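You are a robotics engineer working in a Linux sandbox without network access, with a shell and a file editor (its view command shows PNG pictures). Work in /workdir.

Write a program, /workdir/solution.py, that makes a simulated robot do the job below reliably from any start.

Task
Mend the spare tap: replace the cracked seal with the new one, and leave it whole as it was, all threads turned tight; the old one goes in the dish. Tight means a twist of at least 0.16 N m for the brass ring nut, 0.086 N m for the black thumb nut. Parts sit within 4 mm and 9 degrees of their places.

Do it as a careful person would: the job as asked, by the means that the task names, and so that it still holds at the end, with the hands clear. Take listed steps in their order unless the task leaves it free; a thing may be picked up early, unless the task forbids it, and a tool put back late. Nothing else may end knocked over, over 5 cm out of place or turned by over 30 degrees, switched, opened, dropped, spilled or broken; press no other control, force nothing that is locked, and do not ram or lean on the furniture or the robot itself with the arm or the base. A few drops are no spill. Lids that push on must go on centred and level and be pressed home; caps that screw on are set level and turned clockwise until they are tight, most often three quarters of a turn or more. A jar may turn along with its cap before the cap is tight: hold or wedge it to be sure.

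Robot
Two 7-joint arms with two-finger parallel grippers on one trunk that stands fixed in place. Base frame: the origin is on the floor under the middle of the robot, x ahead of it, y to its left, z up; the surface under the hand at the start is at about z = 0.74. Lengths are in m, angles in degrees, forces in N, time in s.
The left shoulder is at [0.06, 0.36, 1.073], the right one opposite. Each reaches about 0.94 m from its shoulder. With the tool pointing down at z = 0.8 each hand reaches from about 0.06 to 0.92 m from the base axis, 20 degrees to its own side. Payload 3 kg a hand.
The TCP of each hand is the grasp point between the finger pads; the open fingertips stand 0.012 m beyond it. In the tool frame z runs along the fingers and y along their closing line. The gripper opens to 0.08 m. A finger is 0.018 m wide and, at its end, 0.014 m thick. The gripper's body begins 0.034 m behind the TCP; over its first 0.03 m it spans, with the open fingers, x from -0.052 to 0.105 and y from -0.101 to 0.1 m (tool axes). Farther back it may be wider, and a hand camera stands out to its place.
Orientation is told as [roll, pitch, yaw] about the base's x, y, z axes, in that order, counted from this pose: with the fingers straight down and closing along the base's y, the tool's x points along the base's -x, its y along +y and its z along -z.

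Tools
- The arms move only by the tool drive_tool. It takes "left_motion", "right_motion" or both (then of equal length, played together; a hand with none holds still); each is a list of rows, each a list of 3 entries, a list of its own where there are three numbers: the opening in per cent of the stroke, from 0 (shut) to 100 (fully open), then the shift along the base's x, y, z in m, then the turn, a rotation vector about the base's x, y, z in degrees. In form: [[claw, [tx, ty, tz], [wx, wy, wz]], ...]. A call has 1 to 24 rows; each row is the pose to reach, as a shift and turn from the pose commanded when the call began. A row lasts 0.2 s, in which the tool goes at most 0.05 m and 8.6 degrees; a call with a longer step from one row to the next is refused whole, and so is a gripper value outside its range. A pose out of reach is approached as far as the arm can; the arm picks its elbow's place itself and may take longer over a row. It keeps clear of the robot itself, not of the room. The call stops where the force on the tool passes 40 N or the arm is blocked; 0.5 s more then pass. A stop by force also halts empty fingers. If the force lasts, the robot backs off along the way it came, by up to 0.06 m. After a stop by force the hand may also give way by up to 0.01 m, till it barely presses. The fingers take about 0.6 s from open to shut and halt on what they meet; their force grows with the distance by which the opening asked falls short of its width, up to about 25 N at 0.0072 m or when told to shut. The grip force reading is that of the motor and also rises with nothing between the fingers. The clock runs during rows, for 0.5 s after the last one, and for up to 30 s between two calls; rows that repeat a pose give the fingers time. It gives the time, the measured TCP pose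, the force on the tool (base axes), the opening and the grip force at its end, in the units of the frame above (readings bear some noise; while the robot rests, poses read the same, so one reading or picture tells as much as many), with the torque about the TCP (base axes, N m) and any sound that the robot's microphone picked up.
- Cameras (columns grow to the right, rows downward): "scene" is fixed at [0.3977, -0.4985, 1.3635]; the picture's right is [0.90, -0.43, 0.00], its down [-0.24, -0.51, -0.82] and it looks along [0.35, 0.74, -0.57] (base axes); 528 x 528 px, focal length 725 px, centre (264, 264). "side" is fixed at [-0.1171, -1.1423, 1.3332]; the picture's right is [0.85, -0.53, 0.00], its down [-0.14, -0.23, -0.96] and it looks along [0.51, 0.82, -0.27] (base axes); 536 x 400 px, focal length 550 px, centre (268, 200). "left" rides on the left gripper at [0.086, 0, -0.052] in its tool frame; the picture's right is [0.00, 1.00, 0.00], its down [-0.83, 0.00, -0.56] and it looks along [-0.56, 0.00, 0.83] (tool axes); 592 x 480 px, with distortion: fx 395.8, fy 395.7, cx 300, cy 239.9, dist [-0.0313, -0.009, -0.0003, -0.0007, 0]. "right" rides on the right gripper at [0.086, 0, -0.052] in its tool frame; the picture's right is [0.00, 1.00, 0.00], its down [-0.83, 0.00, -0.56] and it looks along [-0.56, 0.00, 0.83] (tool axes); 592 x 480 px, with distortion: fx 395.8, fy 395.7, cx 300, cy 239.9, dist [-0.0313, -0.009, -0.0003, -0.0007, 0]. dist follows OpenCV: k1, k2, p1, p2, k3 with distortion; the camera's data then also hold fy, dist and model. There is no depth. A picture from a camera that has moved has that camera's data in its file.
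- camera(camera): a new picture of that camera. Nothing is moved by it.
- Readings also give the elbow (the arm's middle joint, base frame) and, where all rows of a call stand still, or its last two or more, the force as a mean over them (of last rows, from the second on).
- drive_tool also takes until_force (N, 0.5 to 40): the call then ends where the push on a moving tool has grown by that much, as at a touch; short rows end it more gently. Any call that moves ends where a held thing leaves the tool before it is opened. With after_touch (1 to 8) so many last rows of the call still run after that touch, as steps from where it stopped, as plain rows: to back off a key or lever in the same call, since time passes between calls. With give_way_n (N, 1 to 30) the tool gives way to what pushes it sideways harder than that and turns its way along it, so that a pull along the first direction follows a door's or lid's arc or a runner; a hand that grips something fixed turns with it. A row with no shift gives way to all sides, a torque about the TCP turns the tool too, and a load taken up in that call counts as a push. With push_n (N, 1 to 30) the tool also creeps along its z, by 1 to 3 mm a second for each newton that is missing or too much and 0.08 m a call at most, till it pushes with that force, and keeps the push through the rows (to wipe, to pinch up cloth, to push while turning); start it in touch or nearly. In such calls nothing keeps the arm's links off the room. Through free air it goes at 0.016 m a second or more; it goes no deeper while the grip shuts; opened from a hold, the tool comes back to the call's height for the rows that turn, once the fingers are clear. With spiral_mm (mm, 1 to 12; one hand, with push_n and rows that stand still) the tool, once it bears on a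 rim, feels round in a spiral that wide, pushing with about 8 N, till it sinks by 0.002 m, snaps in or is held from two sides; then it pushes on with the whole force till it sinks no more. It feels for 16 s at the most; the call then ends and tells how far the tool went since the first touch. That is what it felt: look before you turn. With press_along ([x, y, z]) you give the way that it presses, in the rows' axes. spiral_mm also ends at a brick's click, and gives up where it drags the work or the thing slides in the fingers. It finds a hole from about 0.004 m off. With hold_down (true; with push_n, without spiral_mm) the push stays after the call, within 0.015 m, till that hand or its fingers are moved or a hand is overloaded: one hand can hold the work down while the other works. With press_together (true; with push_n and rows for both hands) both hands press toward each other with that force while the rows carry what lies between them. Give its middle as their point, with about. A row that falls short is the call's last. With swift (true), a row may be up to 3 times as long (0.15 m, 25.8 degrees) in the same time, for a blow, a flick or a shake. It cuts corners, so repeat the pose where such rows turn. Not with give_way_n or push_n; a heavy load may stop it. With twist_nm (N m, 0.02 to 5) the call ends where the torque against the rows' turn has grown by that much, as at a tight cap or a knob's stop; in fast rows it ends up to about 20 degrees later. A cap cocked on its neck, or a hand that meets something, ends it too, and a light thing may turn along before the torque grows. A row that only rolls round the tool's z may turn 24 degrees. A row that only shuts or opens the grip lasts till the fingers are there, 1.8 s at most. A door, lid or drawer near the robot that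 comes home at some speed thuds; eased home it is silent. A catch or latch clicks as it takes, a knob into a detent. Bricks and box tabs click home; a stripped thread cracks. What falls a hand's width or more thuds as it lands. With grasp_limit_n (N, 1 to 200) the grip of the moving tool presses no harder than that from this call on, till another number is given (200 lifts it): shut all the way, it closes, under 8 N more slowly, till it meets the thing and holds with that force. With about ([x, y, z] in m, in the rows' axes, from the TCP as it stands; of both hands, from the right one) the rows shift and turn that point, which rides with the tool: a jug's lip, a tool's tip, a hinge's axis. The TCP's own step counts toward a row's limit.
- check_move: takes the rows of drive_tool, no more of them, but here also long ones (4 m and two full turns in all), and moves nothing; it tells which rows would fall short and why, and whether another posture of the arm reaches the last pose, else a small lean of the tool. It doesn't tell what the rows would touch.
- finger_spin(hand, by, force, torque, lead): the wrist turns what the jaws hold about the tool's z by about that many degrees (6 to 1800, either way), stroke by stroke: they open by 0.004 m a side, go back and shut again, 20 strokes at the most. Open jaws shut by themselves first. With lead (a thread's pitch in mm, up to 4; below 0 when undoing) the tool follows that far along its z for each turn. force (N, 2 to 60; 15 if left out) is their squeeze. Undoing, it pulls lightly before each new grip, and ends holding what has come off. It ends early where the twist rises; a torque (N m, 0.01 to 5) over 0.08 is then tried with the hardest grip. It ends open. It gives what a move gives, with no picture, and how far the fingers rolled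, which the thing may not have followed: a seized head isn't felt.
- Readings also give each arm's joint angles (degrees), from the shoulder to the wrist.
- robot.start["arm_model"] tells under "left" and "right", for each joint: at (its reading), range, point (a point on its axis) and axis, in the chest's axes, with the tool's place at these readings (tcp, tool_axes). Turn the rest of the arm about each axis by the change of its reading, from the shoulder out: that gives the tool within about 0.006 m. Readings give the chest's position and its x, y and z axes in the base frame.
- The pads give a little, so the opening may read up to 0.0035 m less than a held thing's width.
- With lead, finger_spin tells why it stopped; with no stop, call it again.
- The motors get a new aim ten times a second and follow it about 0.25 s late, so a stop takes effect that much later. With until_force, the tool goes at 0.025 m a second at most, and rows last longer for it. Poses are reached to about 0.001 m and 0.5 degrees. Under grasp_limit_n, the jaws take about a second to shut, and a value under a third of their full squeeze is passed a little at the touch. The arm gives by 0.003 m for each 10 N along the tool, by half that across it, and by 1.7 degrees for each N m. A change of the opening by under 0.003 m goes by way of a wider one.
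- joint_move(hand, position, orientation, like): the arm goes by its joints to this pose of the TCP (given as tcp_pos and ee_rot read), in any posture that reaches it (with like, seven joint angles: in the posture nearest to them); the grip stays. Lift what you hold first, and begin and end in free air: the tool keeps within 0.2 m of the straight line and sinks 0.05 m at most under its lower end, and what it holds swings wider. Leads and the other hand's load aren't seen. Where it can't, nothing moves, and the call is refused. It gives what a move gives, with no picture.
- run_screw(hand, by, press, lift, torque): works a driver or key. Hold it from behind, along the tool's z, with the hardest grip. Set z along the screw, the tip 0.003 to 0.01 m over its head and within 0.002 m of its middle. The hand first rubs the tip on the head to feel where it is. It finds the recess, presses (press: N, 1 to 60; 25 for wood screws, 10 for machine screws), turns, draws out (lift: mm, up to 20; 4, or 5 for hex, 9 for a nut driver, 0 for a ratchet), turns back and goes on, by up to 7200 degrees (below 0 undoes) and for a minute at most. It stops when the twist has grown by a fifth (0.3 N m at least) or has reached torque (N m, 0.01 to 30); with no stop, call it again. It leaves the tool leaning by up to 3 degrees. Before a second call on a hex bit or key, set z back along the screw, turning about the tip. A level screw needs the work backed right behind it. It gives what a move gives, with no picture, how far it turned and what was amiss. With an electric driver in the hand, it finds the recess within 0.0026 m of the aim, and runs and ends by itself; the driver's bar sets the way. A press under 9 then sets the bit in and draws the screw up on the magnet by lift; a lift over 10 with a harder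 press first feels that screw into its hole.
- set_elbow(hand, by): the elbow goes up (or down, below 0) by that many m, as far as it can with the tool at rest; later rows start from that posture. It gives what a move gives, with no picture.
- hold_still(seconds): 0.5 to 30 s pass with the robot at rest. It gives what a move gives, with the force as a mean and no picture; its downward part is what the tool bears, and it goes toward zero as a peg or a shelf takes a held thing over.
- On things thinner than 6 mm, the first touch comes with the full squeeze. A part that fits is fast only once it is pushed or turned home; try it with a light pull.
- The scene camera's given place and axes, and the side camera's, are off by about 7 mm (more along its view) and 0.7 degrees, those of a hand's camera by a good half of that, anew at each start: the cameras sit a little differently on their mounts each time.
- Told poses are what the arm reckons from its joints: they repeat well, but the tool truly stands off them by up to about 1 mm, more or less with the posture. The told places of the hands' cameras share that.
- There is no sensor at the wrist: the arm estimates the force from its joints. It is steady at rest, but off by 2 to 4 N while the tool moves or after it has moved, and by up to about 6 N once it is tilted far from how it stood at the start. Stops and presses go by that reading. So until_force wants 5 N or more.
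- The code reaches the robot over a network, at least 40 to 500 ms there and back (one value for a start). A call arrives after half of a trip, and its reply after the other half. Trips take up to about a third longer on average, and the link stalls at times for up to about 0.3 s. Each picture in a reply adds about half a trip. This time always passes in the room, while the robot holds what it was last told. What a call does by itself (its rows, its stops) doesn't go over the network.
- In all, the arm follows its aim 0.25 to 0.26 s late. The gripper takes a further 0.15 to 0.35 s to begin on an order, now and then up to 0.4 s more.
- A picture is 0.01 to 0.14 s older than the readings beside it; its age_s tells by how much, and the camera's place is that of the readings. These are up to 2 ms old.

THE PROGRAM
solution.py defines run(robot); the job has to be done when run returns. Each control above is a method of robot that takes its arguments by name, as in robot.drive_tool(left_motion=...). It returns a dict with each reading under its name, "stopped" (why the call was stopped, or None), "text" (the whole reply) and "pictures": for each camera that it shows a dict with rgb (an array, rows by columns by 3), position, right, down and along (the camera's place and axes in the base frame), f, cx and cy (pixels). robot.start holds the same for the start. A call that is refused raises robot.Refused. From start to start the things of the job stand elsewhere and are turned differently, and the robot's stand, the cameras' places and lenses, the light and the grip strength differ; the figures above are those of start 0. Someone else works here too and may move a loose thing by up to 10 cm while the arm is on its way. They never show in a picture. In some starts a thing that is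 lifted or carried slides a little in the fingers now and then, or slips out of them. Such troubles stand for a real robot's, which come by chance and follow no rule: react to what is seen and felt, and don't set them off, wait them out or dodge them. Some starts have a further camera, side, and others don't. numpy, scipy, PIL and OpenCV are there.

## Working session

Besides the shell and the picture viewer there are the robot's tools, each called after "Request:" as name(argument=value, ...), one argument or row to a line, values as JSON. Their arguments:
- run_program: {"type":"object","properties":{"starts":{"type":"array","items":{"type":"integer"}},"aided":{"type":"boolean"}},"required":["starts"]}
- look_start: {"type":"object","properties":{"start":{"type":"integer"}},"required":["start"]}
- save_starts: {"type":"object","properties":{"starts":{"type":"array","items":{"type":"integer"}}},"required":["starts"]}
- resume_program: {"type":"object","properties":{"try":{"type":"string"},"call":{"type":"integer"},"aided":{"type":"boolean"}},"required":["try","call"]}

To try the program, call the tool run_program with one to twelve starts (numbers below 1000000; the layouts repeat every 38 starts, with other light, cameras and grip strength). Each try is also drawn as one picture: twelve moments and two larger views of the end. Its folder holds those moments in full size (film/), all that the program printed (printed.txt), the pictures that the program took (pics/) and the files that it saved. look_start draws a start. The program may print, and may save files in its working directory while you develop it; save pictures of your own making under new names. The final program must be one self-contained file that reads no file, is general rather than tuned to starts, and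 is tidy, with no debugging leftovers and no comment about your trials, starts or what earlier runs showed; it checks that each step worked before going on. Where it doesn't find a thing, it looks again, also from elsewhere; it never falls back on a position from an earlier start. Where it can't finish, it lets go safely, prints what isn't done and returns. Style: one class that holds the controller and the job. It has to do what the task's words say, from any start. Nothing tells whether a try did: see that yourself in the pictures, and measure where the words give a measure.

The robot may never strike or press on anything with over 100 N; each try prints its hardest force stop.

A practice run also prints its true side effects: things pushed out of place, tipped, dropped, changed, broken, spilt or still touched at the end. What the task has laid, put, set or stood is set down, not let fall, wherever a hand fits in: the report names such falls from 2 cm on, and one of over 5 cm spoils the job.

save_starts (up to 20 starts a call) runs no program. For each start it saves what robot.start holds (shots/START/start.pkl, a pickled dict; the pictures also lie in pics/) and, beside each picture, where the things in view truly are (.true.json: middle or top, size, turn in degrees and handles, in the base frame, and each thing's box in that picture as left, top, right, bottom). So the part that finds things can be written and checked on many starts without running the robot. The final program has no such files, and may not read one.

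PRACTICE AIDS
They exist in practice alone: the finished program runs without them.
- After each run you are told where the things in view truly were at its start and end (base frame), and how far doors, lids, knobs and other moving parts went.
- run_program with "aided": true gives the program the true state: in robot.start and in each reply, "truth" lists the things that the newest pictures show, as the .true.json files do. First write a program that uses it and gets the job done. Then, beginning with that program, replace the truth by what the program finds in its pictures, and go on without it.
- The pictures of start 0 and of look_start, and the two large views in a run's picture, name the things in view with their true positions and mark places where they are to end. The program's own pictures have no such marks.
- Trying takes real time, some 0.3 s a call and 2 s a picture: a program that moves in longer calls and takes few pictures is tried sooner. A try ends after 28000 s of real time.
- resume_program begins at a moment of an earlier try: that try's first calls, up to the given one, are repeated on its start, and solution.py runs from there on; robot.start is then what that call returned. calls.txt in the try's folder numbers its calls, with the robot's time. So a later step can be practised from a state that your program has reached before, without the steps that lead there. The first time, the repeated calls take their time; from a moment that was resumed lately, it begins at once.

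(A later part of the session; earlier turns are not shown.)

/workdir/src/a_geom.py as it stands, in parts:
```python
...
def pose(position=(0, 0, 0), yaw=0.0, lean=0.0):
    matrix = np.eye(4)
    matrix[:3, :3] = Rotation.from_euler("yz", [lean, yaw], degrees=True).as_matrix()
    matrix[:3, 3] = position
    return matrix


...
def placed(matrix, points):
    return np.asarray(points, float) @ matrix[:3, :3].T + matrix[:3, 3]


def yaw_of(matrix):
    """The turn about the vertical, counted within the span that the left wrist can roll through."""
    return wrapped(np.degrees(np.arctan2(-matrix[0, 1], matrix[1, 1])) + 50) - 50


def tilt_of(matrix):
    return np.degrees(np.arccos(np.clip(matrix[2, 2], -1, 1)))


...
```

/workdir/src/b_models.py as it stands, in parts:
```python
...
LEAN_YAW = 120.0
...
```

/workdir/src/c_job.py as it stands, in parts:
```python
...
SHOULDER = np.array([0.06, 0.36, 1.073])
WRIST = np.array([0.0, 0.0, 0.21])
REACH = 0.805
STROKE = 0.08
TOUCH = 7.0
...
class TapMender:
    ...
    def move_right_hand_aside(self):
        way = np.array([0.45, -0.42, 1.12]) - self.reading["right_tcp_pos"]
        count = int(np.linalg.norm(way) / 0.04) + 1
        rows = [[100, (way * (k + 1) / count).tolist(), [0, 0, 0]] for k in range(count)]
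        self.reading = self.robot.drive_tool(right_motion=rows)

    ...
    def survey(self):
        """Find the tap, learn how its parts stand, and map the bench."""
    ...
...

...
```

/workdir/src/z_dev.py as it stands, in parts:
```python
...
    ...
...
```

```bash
            free |= sample(bare_table(view, self.grey), pixels).reshape(free.shape) > 0.99
        ground = grid[:, :, 0]
        known = [placed(where, THINGS[name].model[:, :3]) for name, where in {**self.lying, "plate": self.tap}.items()]
        bare = free[:, :, 0].astype(np.uint8)
        for points in known:
            outline = cv2.convexHull(points[:, :2].astype(np.float32))
            bare |= np.array([[cv2.pointPolygonTest(outline, tuple(p[:2]), True) > -0.012 for p in row] for row in ground])
        bare = cv2.morphologyEx(bare, cv2.MORPH_CLOSE, np.ones((3, 3)))
        _, labels, sizes, _ = cv2.connectedComponentsWithStats(bare, connectivity=4)
        bare = (labels == 1 + np.argmax(sizes[1:, cv2.CC_STAT_AREA])).astype(np.uint8)
        table = cv2.fillConvexPoly(np.zeros_like(bare), cv2.convexHull(cv2.findNonZero(bare)), 1)
        table = cv2.erode(table, np.ones((7, 7)))
        crowded = (bare == 0) & ((table > 0) | (ground[..., 0] > self.tap[0, 3]))
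        self.clutter = grid[crowded[:, :, None] & ~free]
        margin = cv2.distanceTransform(np.pad(bare, 1), cv2.DIST_L2, 5)[1:-1, 1:-1] * cell
        self.bench = ground[margin > 0.045]

    # ------------------------------------------------------------ planning

    def obstacles(self, *ignored):
        things = {**self.lying, **self.mounted, "plate": self.tap}
        points = [placed(where, THINGS[name].model[:, :3]) for name, where in things.items() if name not in ignored]
        post = [circle(radius, height, count=16) for radius, height in
                [(28, 20), (25, 30), *((19, z) for z in range(40, 100, 8)), (13, 107), (6, 120), (3, 133)]]
        return cKDTree(np.vstack([*points, placed(self.tap, np.vstack(post) * MM), self.clutter]))

    @staticmethod
    def room(obstacles, points, enough=0.03):
        return min(enough, obstacles.query(points, distance_upper_bound=enough)[0].min())

    @staticmethod
    def reachable(hand):
        if np.linalg.norm(placed(hand, WRIST) - SHOULDER) > REACH:
            return False
        if tilt_of(hand) > 35:
            return abs(yaw_of(hand) - LEAN_YAW) < 8
        outward = np.degrees(np.arctan2(*(hand[:2, 3] - SHOULDER[:2])[::-1]))
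        return -195 < yaw_of(hand) - outward < 85

    @staticmethod
    def stances(name, where):
        """The level poses that describe a thing at this place equally well."""
        turn = THINGS[name].turn
        return [pose(where[:3, 3], yaw_of(where) * bool(turn) + yaw) for yaw in range(0, 360, turn or 15)]

    def hand_room(self, obstacles, hand, hold):
        """The least room round the hand as it comes down to this pose."""
        points = placed(hand, hand_points(hold.open))
        return min(self.room(obstacles, points + rise * UP) for rise in (0, 0.035, 0.07))

    def choose_grasp(self, name, holds):
        """The best way to take a part off the table: its stance, the grip and the room round the hand."""
        obstacles = self.obstacles(name)
        options = [(stance, hold, self.hand_room(obstacles, stance @ hold.hand, hold))
                   for stance in self.stances(name, self.lying[name]) for hold in holds
                   if self.reachable(stance @ hold.hand)]

        def worth(option):
            hand = option[0] @ option[1].hand
            return min(option[2], 0.02) / MM - 0.02 * abs(yaw_of(hand)) - 0.1 * tilt_of(hand)

        return max(options, key=worth, default=(None, None, 0.0))

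    def choose_place(self, name, grasp, hold, next_hold=None):
        """A free pose on the table for a part that is held like this, from which it can be taken again."""
        spec = THINGS[name]
        obstacles = self.obstacles(name)
        booked = [points for key, points in self.reserved.items() if key != name]
        booked = cKDTree(np.vstack(booked + [self.tap[None, :3, 3]]))
        bench = cKDTree(self.bench)
        outline = spec.model[::7, :3]
        middle = (outline.min(0) + outline.max(0)) / 2 * [1, 1, 0]
        yaws = sorted(range(0, 360, 15), key=lambda yaw: abs(yaw_of(pose(yaw=yaw) @ grasp) - yaw_of(self.aim)))
        yaws = yaws[:1] if tilt_of(grasp) > 35 else yaws[:1] + yaws[3:5] + yaws[7:9] + yaws[11:13]
        if tilt_of(grasp) > 35:
            yaws = [LEAN_YAW - yaw_of(grasp)]
        places = self.bench[::2][np.argsort(np.linalg.norm(self.bench[::2] - self.tap[:3, 3], axis=1))]
        for need in (0.028, 0.018, 0.008):
            for place in places:
                if next_hold and not self.fits(obstacles, pose(place, LEAN_YAW) @ next_hold.hand, next_hold, need):
                    continue
                for yaw in yaws:
                    where = pose(place, yaw) @ pose(-middle)
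                    points = placed(where, outline)
                    if (bench.query(where[:3, 3])[0] < 0.01 and self.room(obstacles, points) >= need
                            and self.room(booked, points) >= need and self.fits(obstacles, where @ grasp, hold, need)):
                        return where
        raise RuntimeError(f"there is no free place for the {name}")

    def fits(self, obstacles, hand, hold, need):
        return self.reachable(hand) and self.hand_room(obstacles, hand, hold) >= need

    def reserve_places(self):
        """Keep room for the hand at the dish and the new seal, and for the two steps that need the most."""
        for name in ("dish", "new seal"):
            space = np.vstack([circle(radius, height, count=60) for radius, height in ((30, 5), (50, 15), (70, 55), (100, 55))])
            self.reserved[f"hand at {name}"] = self.lying[name][:3, 3] + space * MM
        for name in ("old seal", "spout"):
            hold = THINGS[name].grips[0]
            where = self.choose_place(name, hold.hand, hold)
            space = placed(where @ hold.hand, hand_points(hold.open)) if name == "old seal" else np.zeros((0, 3))
            self.reserved[name] = np.vstack([space, placed(where, THINGS[name].model[:, :3])])

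    # ------------------------------------------------------------ work on the table

    def pick(self, name, holds):
        """Take a part off the table with the best of these grips; False if there is no room for any."""
        if name not in self.lying:
            self.search(name)
        for _ in range(ATTEMPTS):
            stance, hold, room = self.choose_grasp(name, holds)
            if room < 4 * MM:
                return False
            self.claw = 100 * max(hold.open, 0.05) / STROKE
            self.travel(raised(stance @ hold.hand, HOVER))
            where = self.confirm(self.look(), name, stance)
            if where is None:
                self.search(name)
                continue
            self.lying[name] = where
            where = min(self.stances(name, where), key=lambda p: gap(p, stance)[1])
            if gap(where, stance)[0] > 8 or gap(where, stance)[1] > 6:
                continue
            where[2, 3] = self.tap[2, 3]
            self.claw = 100 * hold.open / STROKE
            self.move(raised(where @ hold.hand, 0.02))
            if self.feel(where @ hold.hand) and self.hand()[2, 3] > (where @ hold.hand)[2, 3] + 2 * MM:
                self.move(raised(self.aim, HOVER))
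                continue
            self.close_on(name, hold, where)
            self.move(raised(self.aim, 0.03))
            return True
        raise RuntimeError(f"the {name} could not be picked up")

    def set_down(self, where):
        """Lower the held part to this pose, let go, and see where it lies."""
        name = self.held
        self.travel(raised(where @ self.grasp, HOVER))
        self.measure_grasp(self.look())
        self.move(raised(where @ self.grasp, 0.025))
        self.feel(raised(where @ self.grasp, -1.5 * MM))
        if self.held_pose()[2, 3] > where[2, 3] + 6 * MM:
            self.move(raised(self.aim, HOVER))
            self.clutter = np.vstack([self.clutter, placed(where, THINGS[name].model[::7, :3])])
            raise RuntimeError(f"something is in the way of the {name}")
        self.lying[name] = self.let_go()
        self.move(raised(self.aim, HOVER))

    def park(self, next_hold=None):
        """Put the held part down on a free place."""
        name = self.held
        self.set_down(self.choose_place(name, self.grasp, self.hold, next_hold))
        where = self.confirm(self.look(), name, self.lying[name])
        if where is None:
            self.search(name)
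        else:
            self.lying[name] = where

    def fetch(self, name, hold):
        """Get a part into the hand with this grip, shifting it first if it lies badly for that."""
        if self.held == name and self.hold is hold:
            return
        if self.held:
            self.park(hold if tilt_of(hold.hand) > 35 else None)
        if self.pick(name, [hold]):
            return
        self.locate(name)
        if not self.pick(name, THINGS[name].grips):
            raise RuntimeError(f"there is no room to take hold of the {name}")
        self.fetch(name, hold)

    # ------------------------------------------------------------ work on the tap

    def work_stance(self, name, where, grasp, yaw):
        """The stance of a part on the tap that brings the hand nearest to this yaw."""
        yaw = LEAN_YAW if tilt_of(grasp) > 35 else yaw
        if THINGS[name].turn == 0:
            return pose(where[:3, 3], yaw - yaw_of(grasp))
        return min(self.stances(name, where), key=lambda p: abs(yaw_of(p @ grasp) - yaw))

    def above_post(self, where):
        return raised(where, self.tap[2, 3] + CLEAR - where[2, 3])

    def post_offset(self, view):
        """How far off the post shows from this posture of the arm."""
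        where, score = fit([view], POST, self.tap, (1, 1, 0, 0, 0, 0))
        return np.r_[(where - self.tap)[:3, 3], 0, 0, 0] * (score > 0.35)

    def spin(self, name, by, **options):
        """Turn a nut with the fingers; gives the reason why the turning ended, if any."""
        lead = THINGS[name].pitch * np.sign(by)
        self.reading = self.robot.finger_spin(hand="left", by=by, lead=float(lead), **options)
        self.aim = self.hand()
        self.claw = min(100.0, 100 * self.width() / STROKE)
        return self.reading["stopped"] or ""

    def take_from_post(self, name):
        """Take hold of the topmost part, undo it if it is a nut, and lift it clear."""
        hold = THINGS[name].grips[0]
        where = self.work_stance(name, self.mounted[name], hold.hand, -30 * (name in NUTS))
        self.claw = 100 * max(hold.open, 0.05) / STROKE
        self.travel(self.above_post(where) @ hold.hand)
        view = self.look()
        seen = self.on_post(view, name)
        if seen is None:
            raise RuntimeError(f"the {name} does not show on the tap")
        where = self.work_stance(name, pose(where[:3, 3], yaw_of(seen)), hold.hand, -30 * (name in NUTS))
        if tilt_of(hold.hand) > 35:
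            where = nudged(where, self.post_offset(view))
        self.claw = 100 * hold.open / STROKE
        self.move(self.above_post(where) @ hold.hand, raised(where @ hold.hand, 0.02))
        self.feel(where @ hold.hand)
        if self.hand()[2, 3] > (where @ hold.hand)[2, 3] + 2.5 * MM:
            raise RuntimeError(f"the fingers do not get down round the {name}")
        if name in NUTS:
            self.undo(name)
            where = self.hand() @ np.linalg.inv(hold.hand)
        self.close_on(name, hold, where)
        clear = raised(self.aim, self.tap[2, 3] + CLEAR - where[2, 3])
        for _ in range(3):
            if not self.drive(course(self.aim, clear, 5 * MM), until_force=14):
                return
            self.wiggle(self.held_pose(), 5 * MM, 0.7 * MM, 0)
        raise RuntimeError(f"the {name} does not come off")

    def undo(self, name):
        for _ in range(5):
            reason = self.spin(name, -1200)
            if "come off" in reason:
                return
            if "nothing" in reason:
                self.lying[name] = self.mounted.pop(name)
                raise RuntimeError(f"the {name} slipped out of the fingers")
        raise RuntimeError(f"the {name} does not come undone")

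    def wiggle(self, start, rise, sway, twist):
        """Move the held part up or down while rocking it sideways in ever new directions."""
        count = 47
        poses = [nudged(start, np.r_[sway * (1, 0, -1, 0)[k % 4] * heading(20.5 * k) + rise * (k + 1) / count * UP,
                                     0, 0, np.radians(twist) * np.sin(k * np.pi / 6)]) for k in range(count)]
        self.drive([p @ self.grasp for p in poses + [raised(start, rise)]])

    def lower_onto_post(self, name, sway):
        """Bring the held part down the post; tells whether it got all the way."""
        spec = THINGS[name]
        home = self.home[name]
        if name == "ring nut":
            home = pose(home[:3, 3], 60 - yaw_of(self.grasp))
        home = self.work_stance(name, home, self.grasp, 60 * (name in NUTS))
        self.travel(self.above_post(home) @ self.grasp)
        view = self.look()
        if not self.measure_grasp(view) or gap(self.grasp, self.hold.hand)[1] > 12:
            self.park(self.hold if tilt_of(self.grasp) > 35 else None)
            return False
        if tilt_of(self.grasp) > 35:
            home = nudged(home, self.post_offset(view))

        def at(height):
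            return raised(home, (height - spec.seat) * MM)

        def height():
            return (self.held_pose()[2, 3] - self.tap[2, 3]) / MM

        top, bottom = spec.mouth
        self.move(at(STUD_TOP / MM + 8) @ self.grasp)
        self.feel(at(top) @ self.grasp)
        if height() > top + 2:
            return False
        self.wiggle(at(top), (bottom - top) * MM, sway, 4 * (name == "handle"))
        if height() > max(bottom, spec.rest) + 2:
            return False
        for _ in range(3):
            if height() > spec.rest + 1:
                self.feel(at(spec.rest - 1) @ self.grasp)
            if height() < spec.rest + 2:
                self.measure_grasp(self.look())
                return height() < spec.rest + 2.2 and tilt_of(self.held_pose()) < 5
            self.wiggle(at(height()), -min(5, height() - spec.rest) * MM, 0.6 * sway, 0)
        return False

    def put_on_post(self, name):
        spec = THINGS[name]
        for sway in (1.3, 1.8, 1.0, 2.4, 1.5):
            self.fetch(name, spec.grips[0])
            if self.lower_onto_post(name, sway * MM) and (name not in NUTS or self.start_thread(name)):
                self.mounted[name] = self.let_go()
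                return
            if self.held:
                self.move(raised(self.aim, max(0, self.tap[2, 3] + CLEAR - self.held_pose()[2, 3])))
        raise RuntimeError(f"the {name} does not go onto the post")

    def start_thread(self, name):
        """Give the held nut half a turn under light pressure; tells whether it then resists a light pull."""
        start = self.aim @ np.linalg.inv(self.grasp)
        start[2, 3] = self.held_pose()[2, 3] - 1.2 * MM
        lead = THINGS[name].pitch * MM / 360
        self.drive([nudged(start, [0, 0, -lead * angle, 0, 0, -np.radians(angle)]) @ self.grasp
                    for angle in np.arange(7.5, 181, 7.5)])
        level = self.hand()[2, 3]
        self.drive(course(self.aim, raised(self.aim, level + 4 * MM - self.aim[2, 3]), 2 * MM))
        rise = self.hand()[2, 3] - level
        self.drive(course(self.aim, raised(self.aim, level - self.aim[2, 3]), 2 * MM))
        return rise < 2.6 * MM

    def tighten(self, name):
        """Run a nut down with the fingers, then prove its twist with short slow turns."""
        spec = THINGS[name]
        hold = spec.grips[0]
        for _ in range(6):
            self.grip_nut(name, 30)
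            reason = ""
            while not reason and self.hand()[2, 3] > (self.home[name] @ hold.hand)[2, 3] - 1.5 * MM:
                reason = self.spin(name, 720, torque=spec.twist, force=15)
            if "nothing" in reason:
                self.lying[name] = self.mounted.pop(name)
                raise RuntimeError(f"the {name} fell off the post")
            self.mounted[name] = self.hand() @ np.linalg.inv(hold.hand)
            self.set_opening(hold.open)
            self.grip_nut(name, 0)
            if self.mounted[name][2, 3] < self.home[name][2, 3] + 1.5 * MM and self.resists(name):
                return
        raise RuntimeError(f"the {name} does not get tight")

    def grip_nut(self, name, yaw):
        """Look at a nut on its thread and bring the open fingers round it."""
        hold = THINGS[name].grips[0]
        where = self.work_stance(name, pose([*self.tap[:2, 3], self.mounted[name][2, 3]]), hold.hand, yaw)
        self.move(raised(self.aim, 0.03))
        self.travel(raised(where @ hold.hand, 0.035))
        seen = self.on_post(self.look(), name)
        if seen is None:
            raise RuntimeError(f"the {name} does not show on the tap")
        self.mounted[name] = pose([*self.tap[:2, 3], max(seen[2, 3], self.home[name][2, 3])], yaw_of(seen))
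        where = self.work_stance(name, self.mounted[name], hold.hand, yaw)
        self.move(raised(where @ hold.hand, 0.02))
        self.feel(where @ hold.hand)

    def resists(self, name):
        """Turn the nut on slowly with a limited grip; tells whether it stops the turn with the twist wanted."""
        spec = THINGS[name]
        self.claw = 0.0
        self.drive([self.aim], grasp_limit_n=20)
        stopped = self.drive(course(self.aim, self.aim @ pose(yaw=-47), swing=1.0), twist_nm=spec.twist)
        self.set_opening(spec.grips[0].open)
        return bool(stopped)

    def check_seat(self, name):
        """Back off and see that a part sits as it did at the start."""
        self.move(raised(self.aim, self.tap[2, 3] + CLEAR + 0.025 - self.aim[2, 3]))
        seen = self.on_post(self.look(), name)
        if seen is None:
            raise RuntimeError(f"the {name} does not show on the tap")
        self.mounted[name] = seen
        turned = THINGS[name].turn == 360 and abs(wrapped(yaw_of(seen) - yaw_of(self.home[name]))) > 6
        return gap(seen, self.home[name])[0] < 3 and tilt_of(seen) < (10 if name == "handle" else 5) and not turned

    # ------------------------------------------------------------ the job

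    def remove(self, name):
        if name in self.mounted:
            self.take_from_post(name)
        if self.held == name:
            self.park()
        else:
            self.search(name)

    def discard_old_seal(self):
        name = "old seal"
        self.locate("dish")
        self.fetch(name, RIM_GRIP)
        dish = self.lying["dish"]
        obstacles = self.obstacles()
        places = [pose(dish[:3, 3] + 4 * MM * UP, yaw) @ pose((0, -8 * MM, 0)) for yaw in range(0, 360, 10)]
        places = [place for place in places if self.reachable(place @ self.grasp)]
        if not places:
            raise RuntimeError("the dish is out of reach")
        where = max(places, key=lambda place: self.hand_room(obstacles, place @ self.grasp, RIM_GRIP))
        self.travel(raised(where @ self.grasp, HOVER + 0.02))
        seen = self.confirm(self.look(), "dish", dish)
        if seen is None or gap(seen, dish)[0] > 5:
            raise RuntimeError("the dish is no longer where it was")
        self.set_down(where)
        seen, score = fit([self.look()], SEAL, where, (3, 3, 1, 1, 1, 0))
        if score < 0.25 or np.linalg.norm(seen[:2, 3] - dish[:2, 3]) > 0.025:
            raise RuntimeError("the old seal does not show in the dish")

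    def install(self, name):
        if name not in self.mounted:
            self.put_on_post(name)
        if name in NUTS:
            self.tighten(name)
        if not self.check_seat(name):
            self.take_from_post(name)
            raise RuntimeError(f"the {name} did not sit right")

    def back_off(self):
        """Raise the hand out of whatever it was doing."""
        self.aim = self.hand()
        if not self.held and self.claw < 100 * self.width() / STROKE + 5:
            self.set_opening(self.width() + 0.012)
        table = TABLE_HEIGHT if self.tap is None else self.tap[2, 3]
        self.drive(course(self.aim, raised(self.aim, max(0, table + TRAVEL - self.aim[2, 3])), 0.01), until_force=20)

    def persist(self, action, *names):
        """Do a step, and take it up again from what is seen if it goes wrong; tells whether it got done."""
        for attempt in range(ATTEMPTS):
            try:
                if attempt:
                    self.back_off()
                action(*names)
                return True
            except (RuntimeError, self.robot.Refused) as trouble:
                print(f"  {trouble}")
        return False

    def withdraw(self):
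        self.back_off()
        if self.held:
            self.park()
            self.back_off()
        self.set_opening(STROKE)
        clear = pose((0.5, 0.3, TABLE_HEIGHT + 0.32))
        self.move(clear) if self.tap is None else self.travel(clear)

    def run(self):
        steps = [("find the tap", self.survey), ("plan where to lay the parts", self.reserve_places)]
        steps += [(f"take off the {name}", self.remove, name) for name in STACK + ["old seal"]]
        steps += [("put the old seal in the dish", self.discard_old_seal)]
        steps += [(f"fit the {name}", self.install, name) for name in ["new seal"] + STACK[::-1]]
        self.move_right_hand_aside()
        for index, (label, *step) in enumerate(steps):
            print(label)
            if not self.persist(*step):
                print("Not done: " + "; ".join(later[0] for later in steps[index:]))
                break
        else:
            print("The tap is mended.")
        if not self.persist(self.withdraw):
            print("Not done: move the hand clear")


def run(robot):
    TapMender(robot).run()
EOF
cat > src/z_dev.py <<'EOF'


import pickle as _pk, sys as _sys, time as _time
_LOG = open('log.txt', 'w')
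_VIEWS = [0]
def _l(*a):
    print(*a, file=_LOG); _LOG.flush()
def _f(x, k=1): return '[' + ' '.join(f'{v:.{k}f}' for v in x) + ']'
def _p(W): return _f(W[:3, 3] * 1e3) + f' y{yaw_of(W):.1f} t{tilt_of(W):.1f}'
_KEY = {'new seal': 'new seal', 'old seal': 'cracked seal', 'spout': 'swivel spout', 'ring nut': 'brass ring nut', 'dome': 'chrome dome', 'handle': 'chrome handle', 'thumb nut': 'black thumb nut', 'dish': 'dish'}
def _who(n=2):
    f = _sys._getframe(n); out = []
    while f and len(out) < 3:
        if f.f_code.co_name not in ('drive', '<listcomp>', 'persist', 'run', 'call', '_fit', '<genexpr>'): out.append(f.f_code.co_name)
        f = f.f_back
    return '<'.join(out)
class _Proxy:
    def __init__(s, r):
        s.r = r; s.start = r.start; s.Refused = r.Refused; s.n = 0; s.seen = {}; s.rec = open('rec.pkl', 'wb'); s.dump('start', {}, r.start)
    def dump(s, name, kw, rep):
        rep = dict(rep); P = {}
        for k, p in (rep.get('pictures') or {}).items():
            if k == 'left' and name == 'camera': P[k] = {**p, 'rgb': cv2.imencode('.png', p['rgb'])[1]}
        rep['pictures'] = P
        _pk.dump((name, kw, rep), s.rec); s.rec.flush()
    def __getattr__(s, name):
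        def call(**kw):
            s.n += 1
            try: rep = getattr(s.r, name)(**kw)
            except Exception as e:
                _l(f'#{s.n} {name} REFUSED {e}'); raise
            s.dump(name, kw, rep)
            o = {k: (len(v) if 'motion' in k else v) for k, v in kw.items() if k not in ('hand', 'camera')}
            o = ' '.join(f'{k[:5]}={v}' for k, v in o.items())
            if name == 'camera': _VIEWS[0] = s.n; _l(f"#{s.n} LOOK {_who()}")
            else:
                ex = [l for l in rep['text'].split('\n') if l.startswith(('heard', 'fingers rolled'))]
                _l(f"#{s.n} {rep['time']:.0f}s {_who()} {o} p{_f(np.array(rep['left_tcp_pos'])*1e3)} r{_f(rep['left_ee_rot'])} F{_f(rep['left_contact_force'],0)} Tz{rep['left_wrist_torque'][2]:.2f} w{rep['left_grip_width']*1e3:.1f} {ex or ''} {('STOP ' + rep['stopped'][:90]) if rep['stopped'] else ''}")
            T = rep.get('truth') or []
            for t in (T['things'] if isinstance(T, dict) else T):
                if 'centre' in t:
                    v = (tuple(t['centre']), t['yaw'], t.get('tilt'))
                    if s.seen.get(t['name'], v if t['name'] not in _KEY.values() else None) != v: _l(f"      T {t['name']} {_f(np.array(t['centre'])*1e3,0)} y{t['yaw']} t{t.get('tilt')} foot {t['foot_top_z'][0]}")
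                    s.seen[t['name']] = v
            return rep
        return call
_fit0 = fit
_NAMES = {id(v): k for k, v in globals().items() if isinstance(v, np.ndarray)}
def _fit(views, model, guess, spread, search=True):
    W, q = _fit0(views, model, guess, spread, search)
    w = _who()
    if not w.startswith(('survey', 'find_plate')) and (q > 0.22 or not w.startswith('spot')): _l(f"      fit {w.split('<')[0]} {_NAMES.get(id(model))} {_p(W)} q{q:.2f} d{_f((W - guess)[:3, 3]*1e3)}")
    return W, q
fit = _fit
def print(*a, file=None, _print=print):
    if file is None: _print('==', *a, file=_LOG); _LOG.flush()
    _print(*a, file=file)
def run(robot):
    m = TapMender(_Proxy(robot)); t = _time.time(); c = _time.process_time()
    try: m.run()
    finally:
        _l('tap', m.tap is not None and _p(m.tap), 'mount', _f(m.mount[:3, 3] * 1e3), {k: _p(v) for k, v in m.home.items() if k in ('handle', 'spout')})
        print(f"real {_time.time()-t:.0f}s cpu {_time.process_time()-c:.0f}s sim {m.reading['time']:.0f}s calls {m.robot.n}")
EOF
cat > mk.sh <<'EOF'
#!/bin/bash
cd /workdir
cat src/a_geom.py src/b_models.py src/c_job.py > core.py
if [ "$1" = final ]; then cp core.py solution.py; else cat core.py src/z_dev.py $1 > solution.py; fi
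python3 -m pyflakes core.py 2>/dev/null; python3 -c "import core"
EOF
chmod +x mk.sh; ./mk.sh; python3 - <<'EOF'
from kin import *
# wrist point and reach
q=AT.copy(); p,R,J=fk(q)
for j in J: print(np.round(j[0],3),np.round(j[1],2),np.round(R.T@(j[0]-p),3))
EOF
```

```text
[0.06  0.36  1.073] [ 0.  0. -1.] [ 0.402  0.1   -0.009]
[0.06  0.36  1.073] [0.15 0.99 0.  ] [ 0.402  0.1   -0.009]
[-0.061  0.378  1.364] [ 0.38 -0.06 -0.92] [ 0.523  0.118 -0.301]
[0.013 0.36  1.396] [0.23 0.97 0.04] [ 0.449  0.1   -0.333]
[0.376 0.278 1.271] [-0.84  0.18  0.51] [ 0.086  0.018 -0.207]
[0.376 0.278 1.271] [0.21 0.98 0.  ] [ 0.086  0.018 -0.207]
[0.462 0.26  1.164] [-0.  0.  1.] [-0.  -0.  -0.1]
```

```bash
cd /workdir && python3 - <<'EOF'
s=open('src/c_job.py').read()
s=s.replace('''WRIST = np.array([0.0, 0.0, 0.21])
REACH = 0.805
''','''WRIST_HEIGHT = 0.207
WRIST_OFFSET = 0.088
REACH = 0.711
''')
s=s.replace('''        if np.linalg.norm(placed(hand, WRIST) - SHOULDER) > REACH:
            return False
''','''        shoulder = placed(np.linalg.inv(hand), SHOULDER)
        if np.hypot(np.hypot(*shoulder[:2]) - WRIST_OFFSET, shoulder[2] - WRIST_HEIGHT) > REACH:
            return False
''')
s=s.replace('''        yaws = yaws[:1] if tilt_of(grasp) > 35 else yaws[:1] + yaws[3:5] + yaws[7:9] + yaws[11:13]
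        if tilt_of(grasp) > 35:
            yaws = [LEAN_YAW - yaw_of(grasp)]
''','''        yaws = [LEAN_YAW - yaw_of(grasp)] if tilt_of(grasp) > 35 else yaws[:1] + yaws[3:5] + yaws[7:9] + yaws[11:13]
''')
s=s.replace('''        yaws = sorted(range(0, 360, 15), key=lambda yaw: abs(yaw_of(pose(yaw=yaw) @ grasp) - yaw_of(self.aim)))''','''        yaws = sorted(range(0, 360, 15), key=lambda yaw: abs(yaw_of(pose(yaw=yaw) @ grasp) - usual))''')
s=s.replace('''        middle = (outline.min(0)''','''        usual = yaw_of(self.work_stance(name, self.home[name], grasp, 0) @ grasp)
        middle = (outline.min(0)''')
open('src/c_job.py','w').write(s)
EOF
cat > src/y_survey.py <<'EOF'
def run(robot):
    m = TapMender(_Proxy(robot)); t = _time.time()
    m.move_right_hand_aside(); m.survey()
    r = m.robot; m.robot = None; _pk.dump(m.__dict__, open('state.pkl', 'wb')); m.robot = r
    print(_p(m.tap), _f(m.mount[:3, 3] * 1e3), {k: _p(v) for k, v in {**m.lying, 'h': m.home['handle'], 's': m.home['spout']}.items()}, round(_time.time() - t), _time.process_time(), m.reading['time'])
EOF
./mk.sh src/y_survey.py
```

```text
(no output)
```

Request:
run_program(
  starts=[0,36,24],
  aided=true,
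)

```text
start 0: the program crashed; ended at 13 s after 8 calls; force stops 0; side effects: none; picture: runs/024_start0/film.png
truly, at the start (base frame, m): new seal middle [0.781, -0.02, 0.744], turned -22.0 degrees; swivel spout middle [0.759, 0.063, 0.814], turned -125.0 degrees; chrome handle middle [0.761, 0.115, 0.858], turned -90.0 degrees; brass ring nut middle [0.795, 0.115, 0.832], turned -90.0 degrees; chrome dome middle [0.795, 0.115, 0.845], turned -90.0 degrees; black thumb nut middle [0.795, 0.115, 0.871], turned -90.0 degrees; cracked seal middle [0.795, 0.115, 0.775], turned -90.0 degrees; dish inside top [0.776, 0.256, 0.744], turned -88.0 degrees; short siphon middle [0.76, -0.17, 0.827], turned -90.0 degrees; air valve middle [0.64, -0.19, 0.756], turned -90.0 degrees; wooden valve holder middle [0.64, -0.19, 0.748], turned -90.0 degrees; wooden siphon holder middle [0.76, -0.17, 0.77], turned -90.0 degrees; pump chamber middle [0.725, -0.27, 0.764], turned -90.0 degrees; neck gasket middle [0.635, -0.285, 0.747], turned -90.0 degrees; dish middle [0.776, 0.256, 0.751], turned -88.0 degrees
truly, at the end (base frame, m): new seal middle [0.781, -0.02, 0.744], turned -22.0 degrees; swivel spout middle [0.759, 0.063, 0.814], turned -125.0 degrees; chrome handle middle [0.761, 0.115, 0.858], turned -90.0 degrees; brass ring nut middle [0.795, 0.115, 0.832], turned -90.0 degrees; chrome dome middle [0.795, 0.115, 0.845], turned -90.0 degrees; black thumb nut middle [0.795, 0.115, 0.871], turned -90.0 degrees; cracked seal middle [0.795, 0.115, 0.775], turned -90.0 degrees; dish inside top [0.776, 0.256, 0.744], turned -88.0 degrees; dish middle [0.776, 0.256, 0.751], turned -88.0 degrees; door lever middle [0.489, 0.772, 1.021], turned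 to -0.0 degrees (shut 0.0, open 40.0); flask spout middle [0.616, -0.405, 0.751], turned -170.0 degrees; tap leaflet middle [0.955, 0.198, 0.883], turned -90.0 degrees; neck gasket middle [0.635, -0.285, 0.747], turned -90.0 degrees; small pump flask middle [0.76, -0.423, 0.817], turned -90.0 degrees
truly, parts that move: door lever turns from 0 (shut) to 40 (open) degrees: -0 at the start, -0 to -0 on the way, -0 at the end
Traceback (most recent call last):
  File "solution.py", line 1251, in run
    m.move_right_hand_aside(); m.survey()
                               ~~~~~~~~^^
  File "solution.py", line 694, in survey
    self.move(lookout)
    ~~~~~~~~~^^^^^^^^^
  File "solution.py", line 490, in move
    stopped = self.drive([p for a, b in zip(stops, stops[1:]) for p in course(a, b)] + [targets[-1]])
  File "solution.py", line 469, in drive
    self.reading = self.robot.drive_tool(left_motion=rows, **options)
                   ~~~~~~~~~~~~~~~~~~~~~^^^^^^^^^^^^^^^^^^^^^^^^^^^^^
  File "solution.py", line 1227, in call
    v = (tuple(t['centre']), t['yaw'], t.get('tilt'))
                             ~^^^^^^^
KeyError: 'yaw'

start 36: the program crashed; ended at 14 s after 8 calls; force stops 0; side effects: none; picture: runs/024_start36/film.png
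truly, at the start (base frame, m): new seal middle [0.676, 0.146, 0.744], turned 136.0 degrees; swivel spout middle [0.809, 0.163, 0.814], turned -125.0 degrees; chrome handle middle [0.811, 0.215, 0.858], turned -90.0 degrees; brass ring nut middle [0.845, 0.215, 0.832], turned -90.0 degrees; chrome dome middle [0.845, 0.215, 0.845], turned -90.0 degrees; black thumb nut middle [0.845, 0.215, 0.871], turned -90.0 degrees; cracked seal middle [0.845, 0.215, 0.775], turned -90.0 degrees; dish inside top [0.714, 0.284, 0.744], turned -83.0 degrees; short siphon middle [0.81, -0.07, 0.827], turned -90.0 degrees; air valve middle [0.69, -0.09, 0.756], turned -90.0 degrees; wooden valve holder middle [0.69, -0.09, 0.748], turned -90.0 degrees; neck gasket middle [0.685, -0.185, 0.747], turned -90.0 degrees; pump chamber middle [0.775, -0.17, 0.764], turned -90.0 degrees; wooden siphon holder middle [0.81, -0.07, 0.77], turned -90.0 degrees; flask spout middle [0.666, -0.305, 0.751], turned -170.0 degrees; small pump flask middle [0.81, -0.324, 0.817], turned -90.0 degrees
truly, at the end (base frame, m): new seal middle [0.676, 0.146, 0.744], turned 136.0 degrees; swivel spout middle [0.809, 0.163, 0.814], turned -125.0 degrees; chrome handle middle [0.811, 0.215, 0.858], turned -90.0 degrees; brass ring nut middle [0.845, 0.215, 0.832], turned -90.0 degrees; chrome dome middle [0.845, 0.215, 0.845], turned -90.0 degrees; black thumb nut middle [0.845, 0.215, 0.871], turned -90.0 degrees; cracked seal middle [0.845, 0.215, 0.775], turned -90.0 degrees; dish inside top [0.714, 0.284, 0.744], turned -83.0 degrees; dish middle [0.714, 0.284, 0.751], turned -83.0 degrees; tap leaflet middle [1.003, 0.372, 0.883], turned -92.0 degrees; door lever middle [0.539, 0.872, 1.021],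 turned to -0.0 degrees (shut 0.0, open 40.0); flask spout middle [0.666, -0.305, 0.751], turned -170.0 degrees; red plunger middle [0.695, -0.51, 0.752], turned -90.0 degrees
truly, parts that move: door lever turns from 0 (shut) to 40 (open) degrees: -0 at the start, -0 to -0 on the way, -0 at the end
Traceback (most recent call last):
  File "solution.py", line 1251, in run
    m.move_right_hand_aside(); m.survey()
                               ~~~~~~~~^^
  File "solution.py", line 694, in survey
    self.move(lookout)
    ~~~~~~~~~^^^^^^^^^
  File "solution.py", line 490, in move
    stopped = self.drive([p for a, b in zip(stops, stops[1:]) for p in course(a, b)] + [targets[-1]])
  File "solution.py", line 469, in drive
    self.reading = self.robot.drive_tool(left_motion=rows, **options)
                   ~~~~~~~~~~~~~~~~~~~~~^^^^^^^^^^^^^^^^^^^^^^^^^^^^^
  File "solution.py", line 1227, in call
    v = (tuple(t['centre']), t['yaw'], t.get('tilt'))
                             ~^^^^^^^
KeyError: 'yaw'

start 24: the program crashed; ended at 2 s after 1 calls; force stops 0; side effects: none; picture: runs/024_start24/film.png
truly, at the start (base frame, m): new seal middle [0.744, -0.083, 0.744], turned -39.0 degrees; swivel spout middle [0.759, 0.063, 0.814], turned -125.0 degrees; chrome handle middle [0.761, 0.115, 0.858], turned -90.0 degrees; brass ring nut middle [0.795, 0.115, 0.832], turned -90.0 degrees; chrome dome middle [0.795, 0.115, 0.845], turned -90.0 degrees; black thumb nut middle [0.795, 0.115, 0.871], turned -90.0 degrees; cracked seal middle [0.795, 0.115, 0.775], turned -90.0 degrees; dish inside top [0.644, 0.169, 0.744], turned 62.0 degrees; short siphon middle [0.76, -0.17, 0.827], turned -90.0 degrees; air valve middle [0.64, -0.19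, 0.756], turned -90.0 degrees; neck gasket middle [0.635, -0.285, 0.747], turned -90.0 degrees; wooden valve holder middle [0.64, -0.19, 0.748], turned -90.0 degrees; pump chamber middle [0.725, -0.27, 0.764], turned -90.0 degrees; small pump flask middle [0.76, -0.424, 0.817], turned -90.0 degrees; flask spout middle [0.616, -0.405, 0.751], turned -170.0 degrees; wooden siphon holder middle [0.76, -0.17, 0.77], turned -90.0 degrees
truly, at the end (base frame, m): new seal middle [0.744, -0.083, 0.744], turned -39.0 degrees; swivel spout middle [0.759, 0.063, 0.814], turned -125.0 degrees; chrome handle middle [0.761, 0.115, 0.858], turned -90.0 degrees; brass ring nut middle [0.795, 0.115, 0.832], turned -90.0 degrees; chrome dome middle [0.795, 0.115, 0.845], turned -90.0 degrees; black thumb nut middle [0.795, 0.115, 0.871], turned -90.0 degrees; cracked seal middle [0.795, 0.115, 0.775], turned -90.0 degrees; dish inside top [0.644, 0.169, 0.744], turned 62.0 degrees; flask spout middle [0.616, -0.405, 0.751], turned -170.0 degrees; dish middle [0.644, 0.169, 0.751], turned 62.0 degrees; neck gasket middle [0.635, -0.285, 0.747], turned -90.0 degrees; small pump flask middle [0.76, -0.424, 0.817], turned -90.0 degrees; door lever middle [0.489, 0.772, 1.021], turned to -0.0 degrees (shut 0.0, open 40.0)
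truly, parts that move: door lever turns from 0 (shut) to 40 (open) degrees: -0 at the start, -0 to -0 on the way, -0 at the end
Traceback (most recent call last):
  File "solution.py", line 1251, in run
    m.move_right_hand_aside(); m.survey()
    ~~~~~~~~~~~~~~~~~~~~~~~^^
  File "solution.py", line 552, in move_right_hand_aside
    self.reading = self.robot.drive_tool(right_motion=rows)
                   ~~~~~~~~~~~~~~~~~~~~~^^^^^^^^^^^^^^^^^^^
  File "solution.py", line 1227, in call
    v = (tuple(t['centre']), t['yaw'], t.get('tilt'))
                             ~^^^^^^^
KeyError: 'yaw'
```

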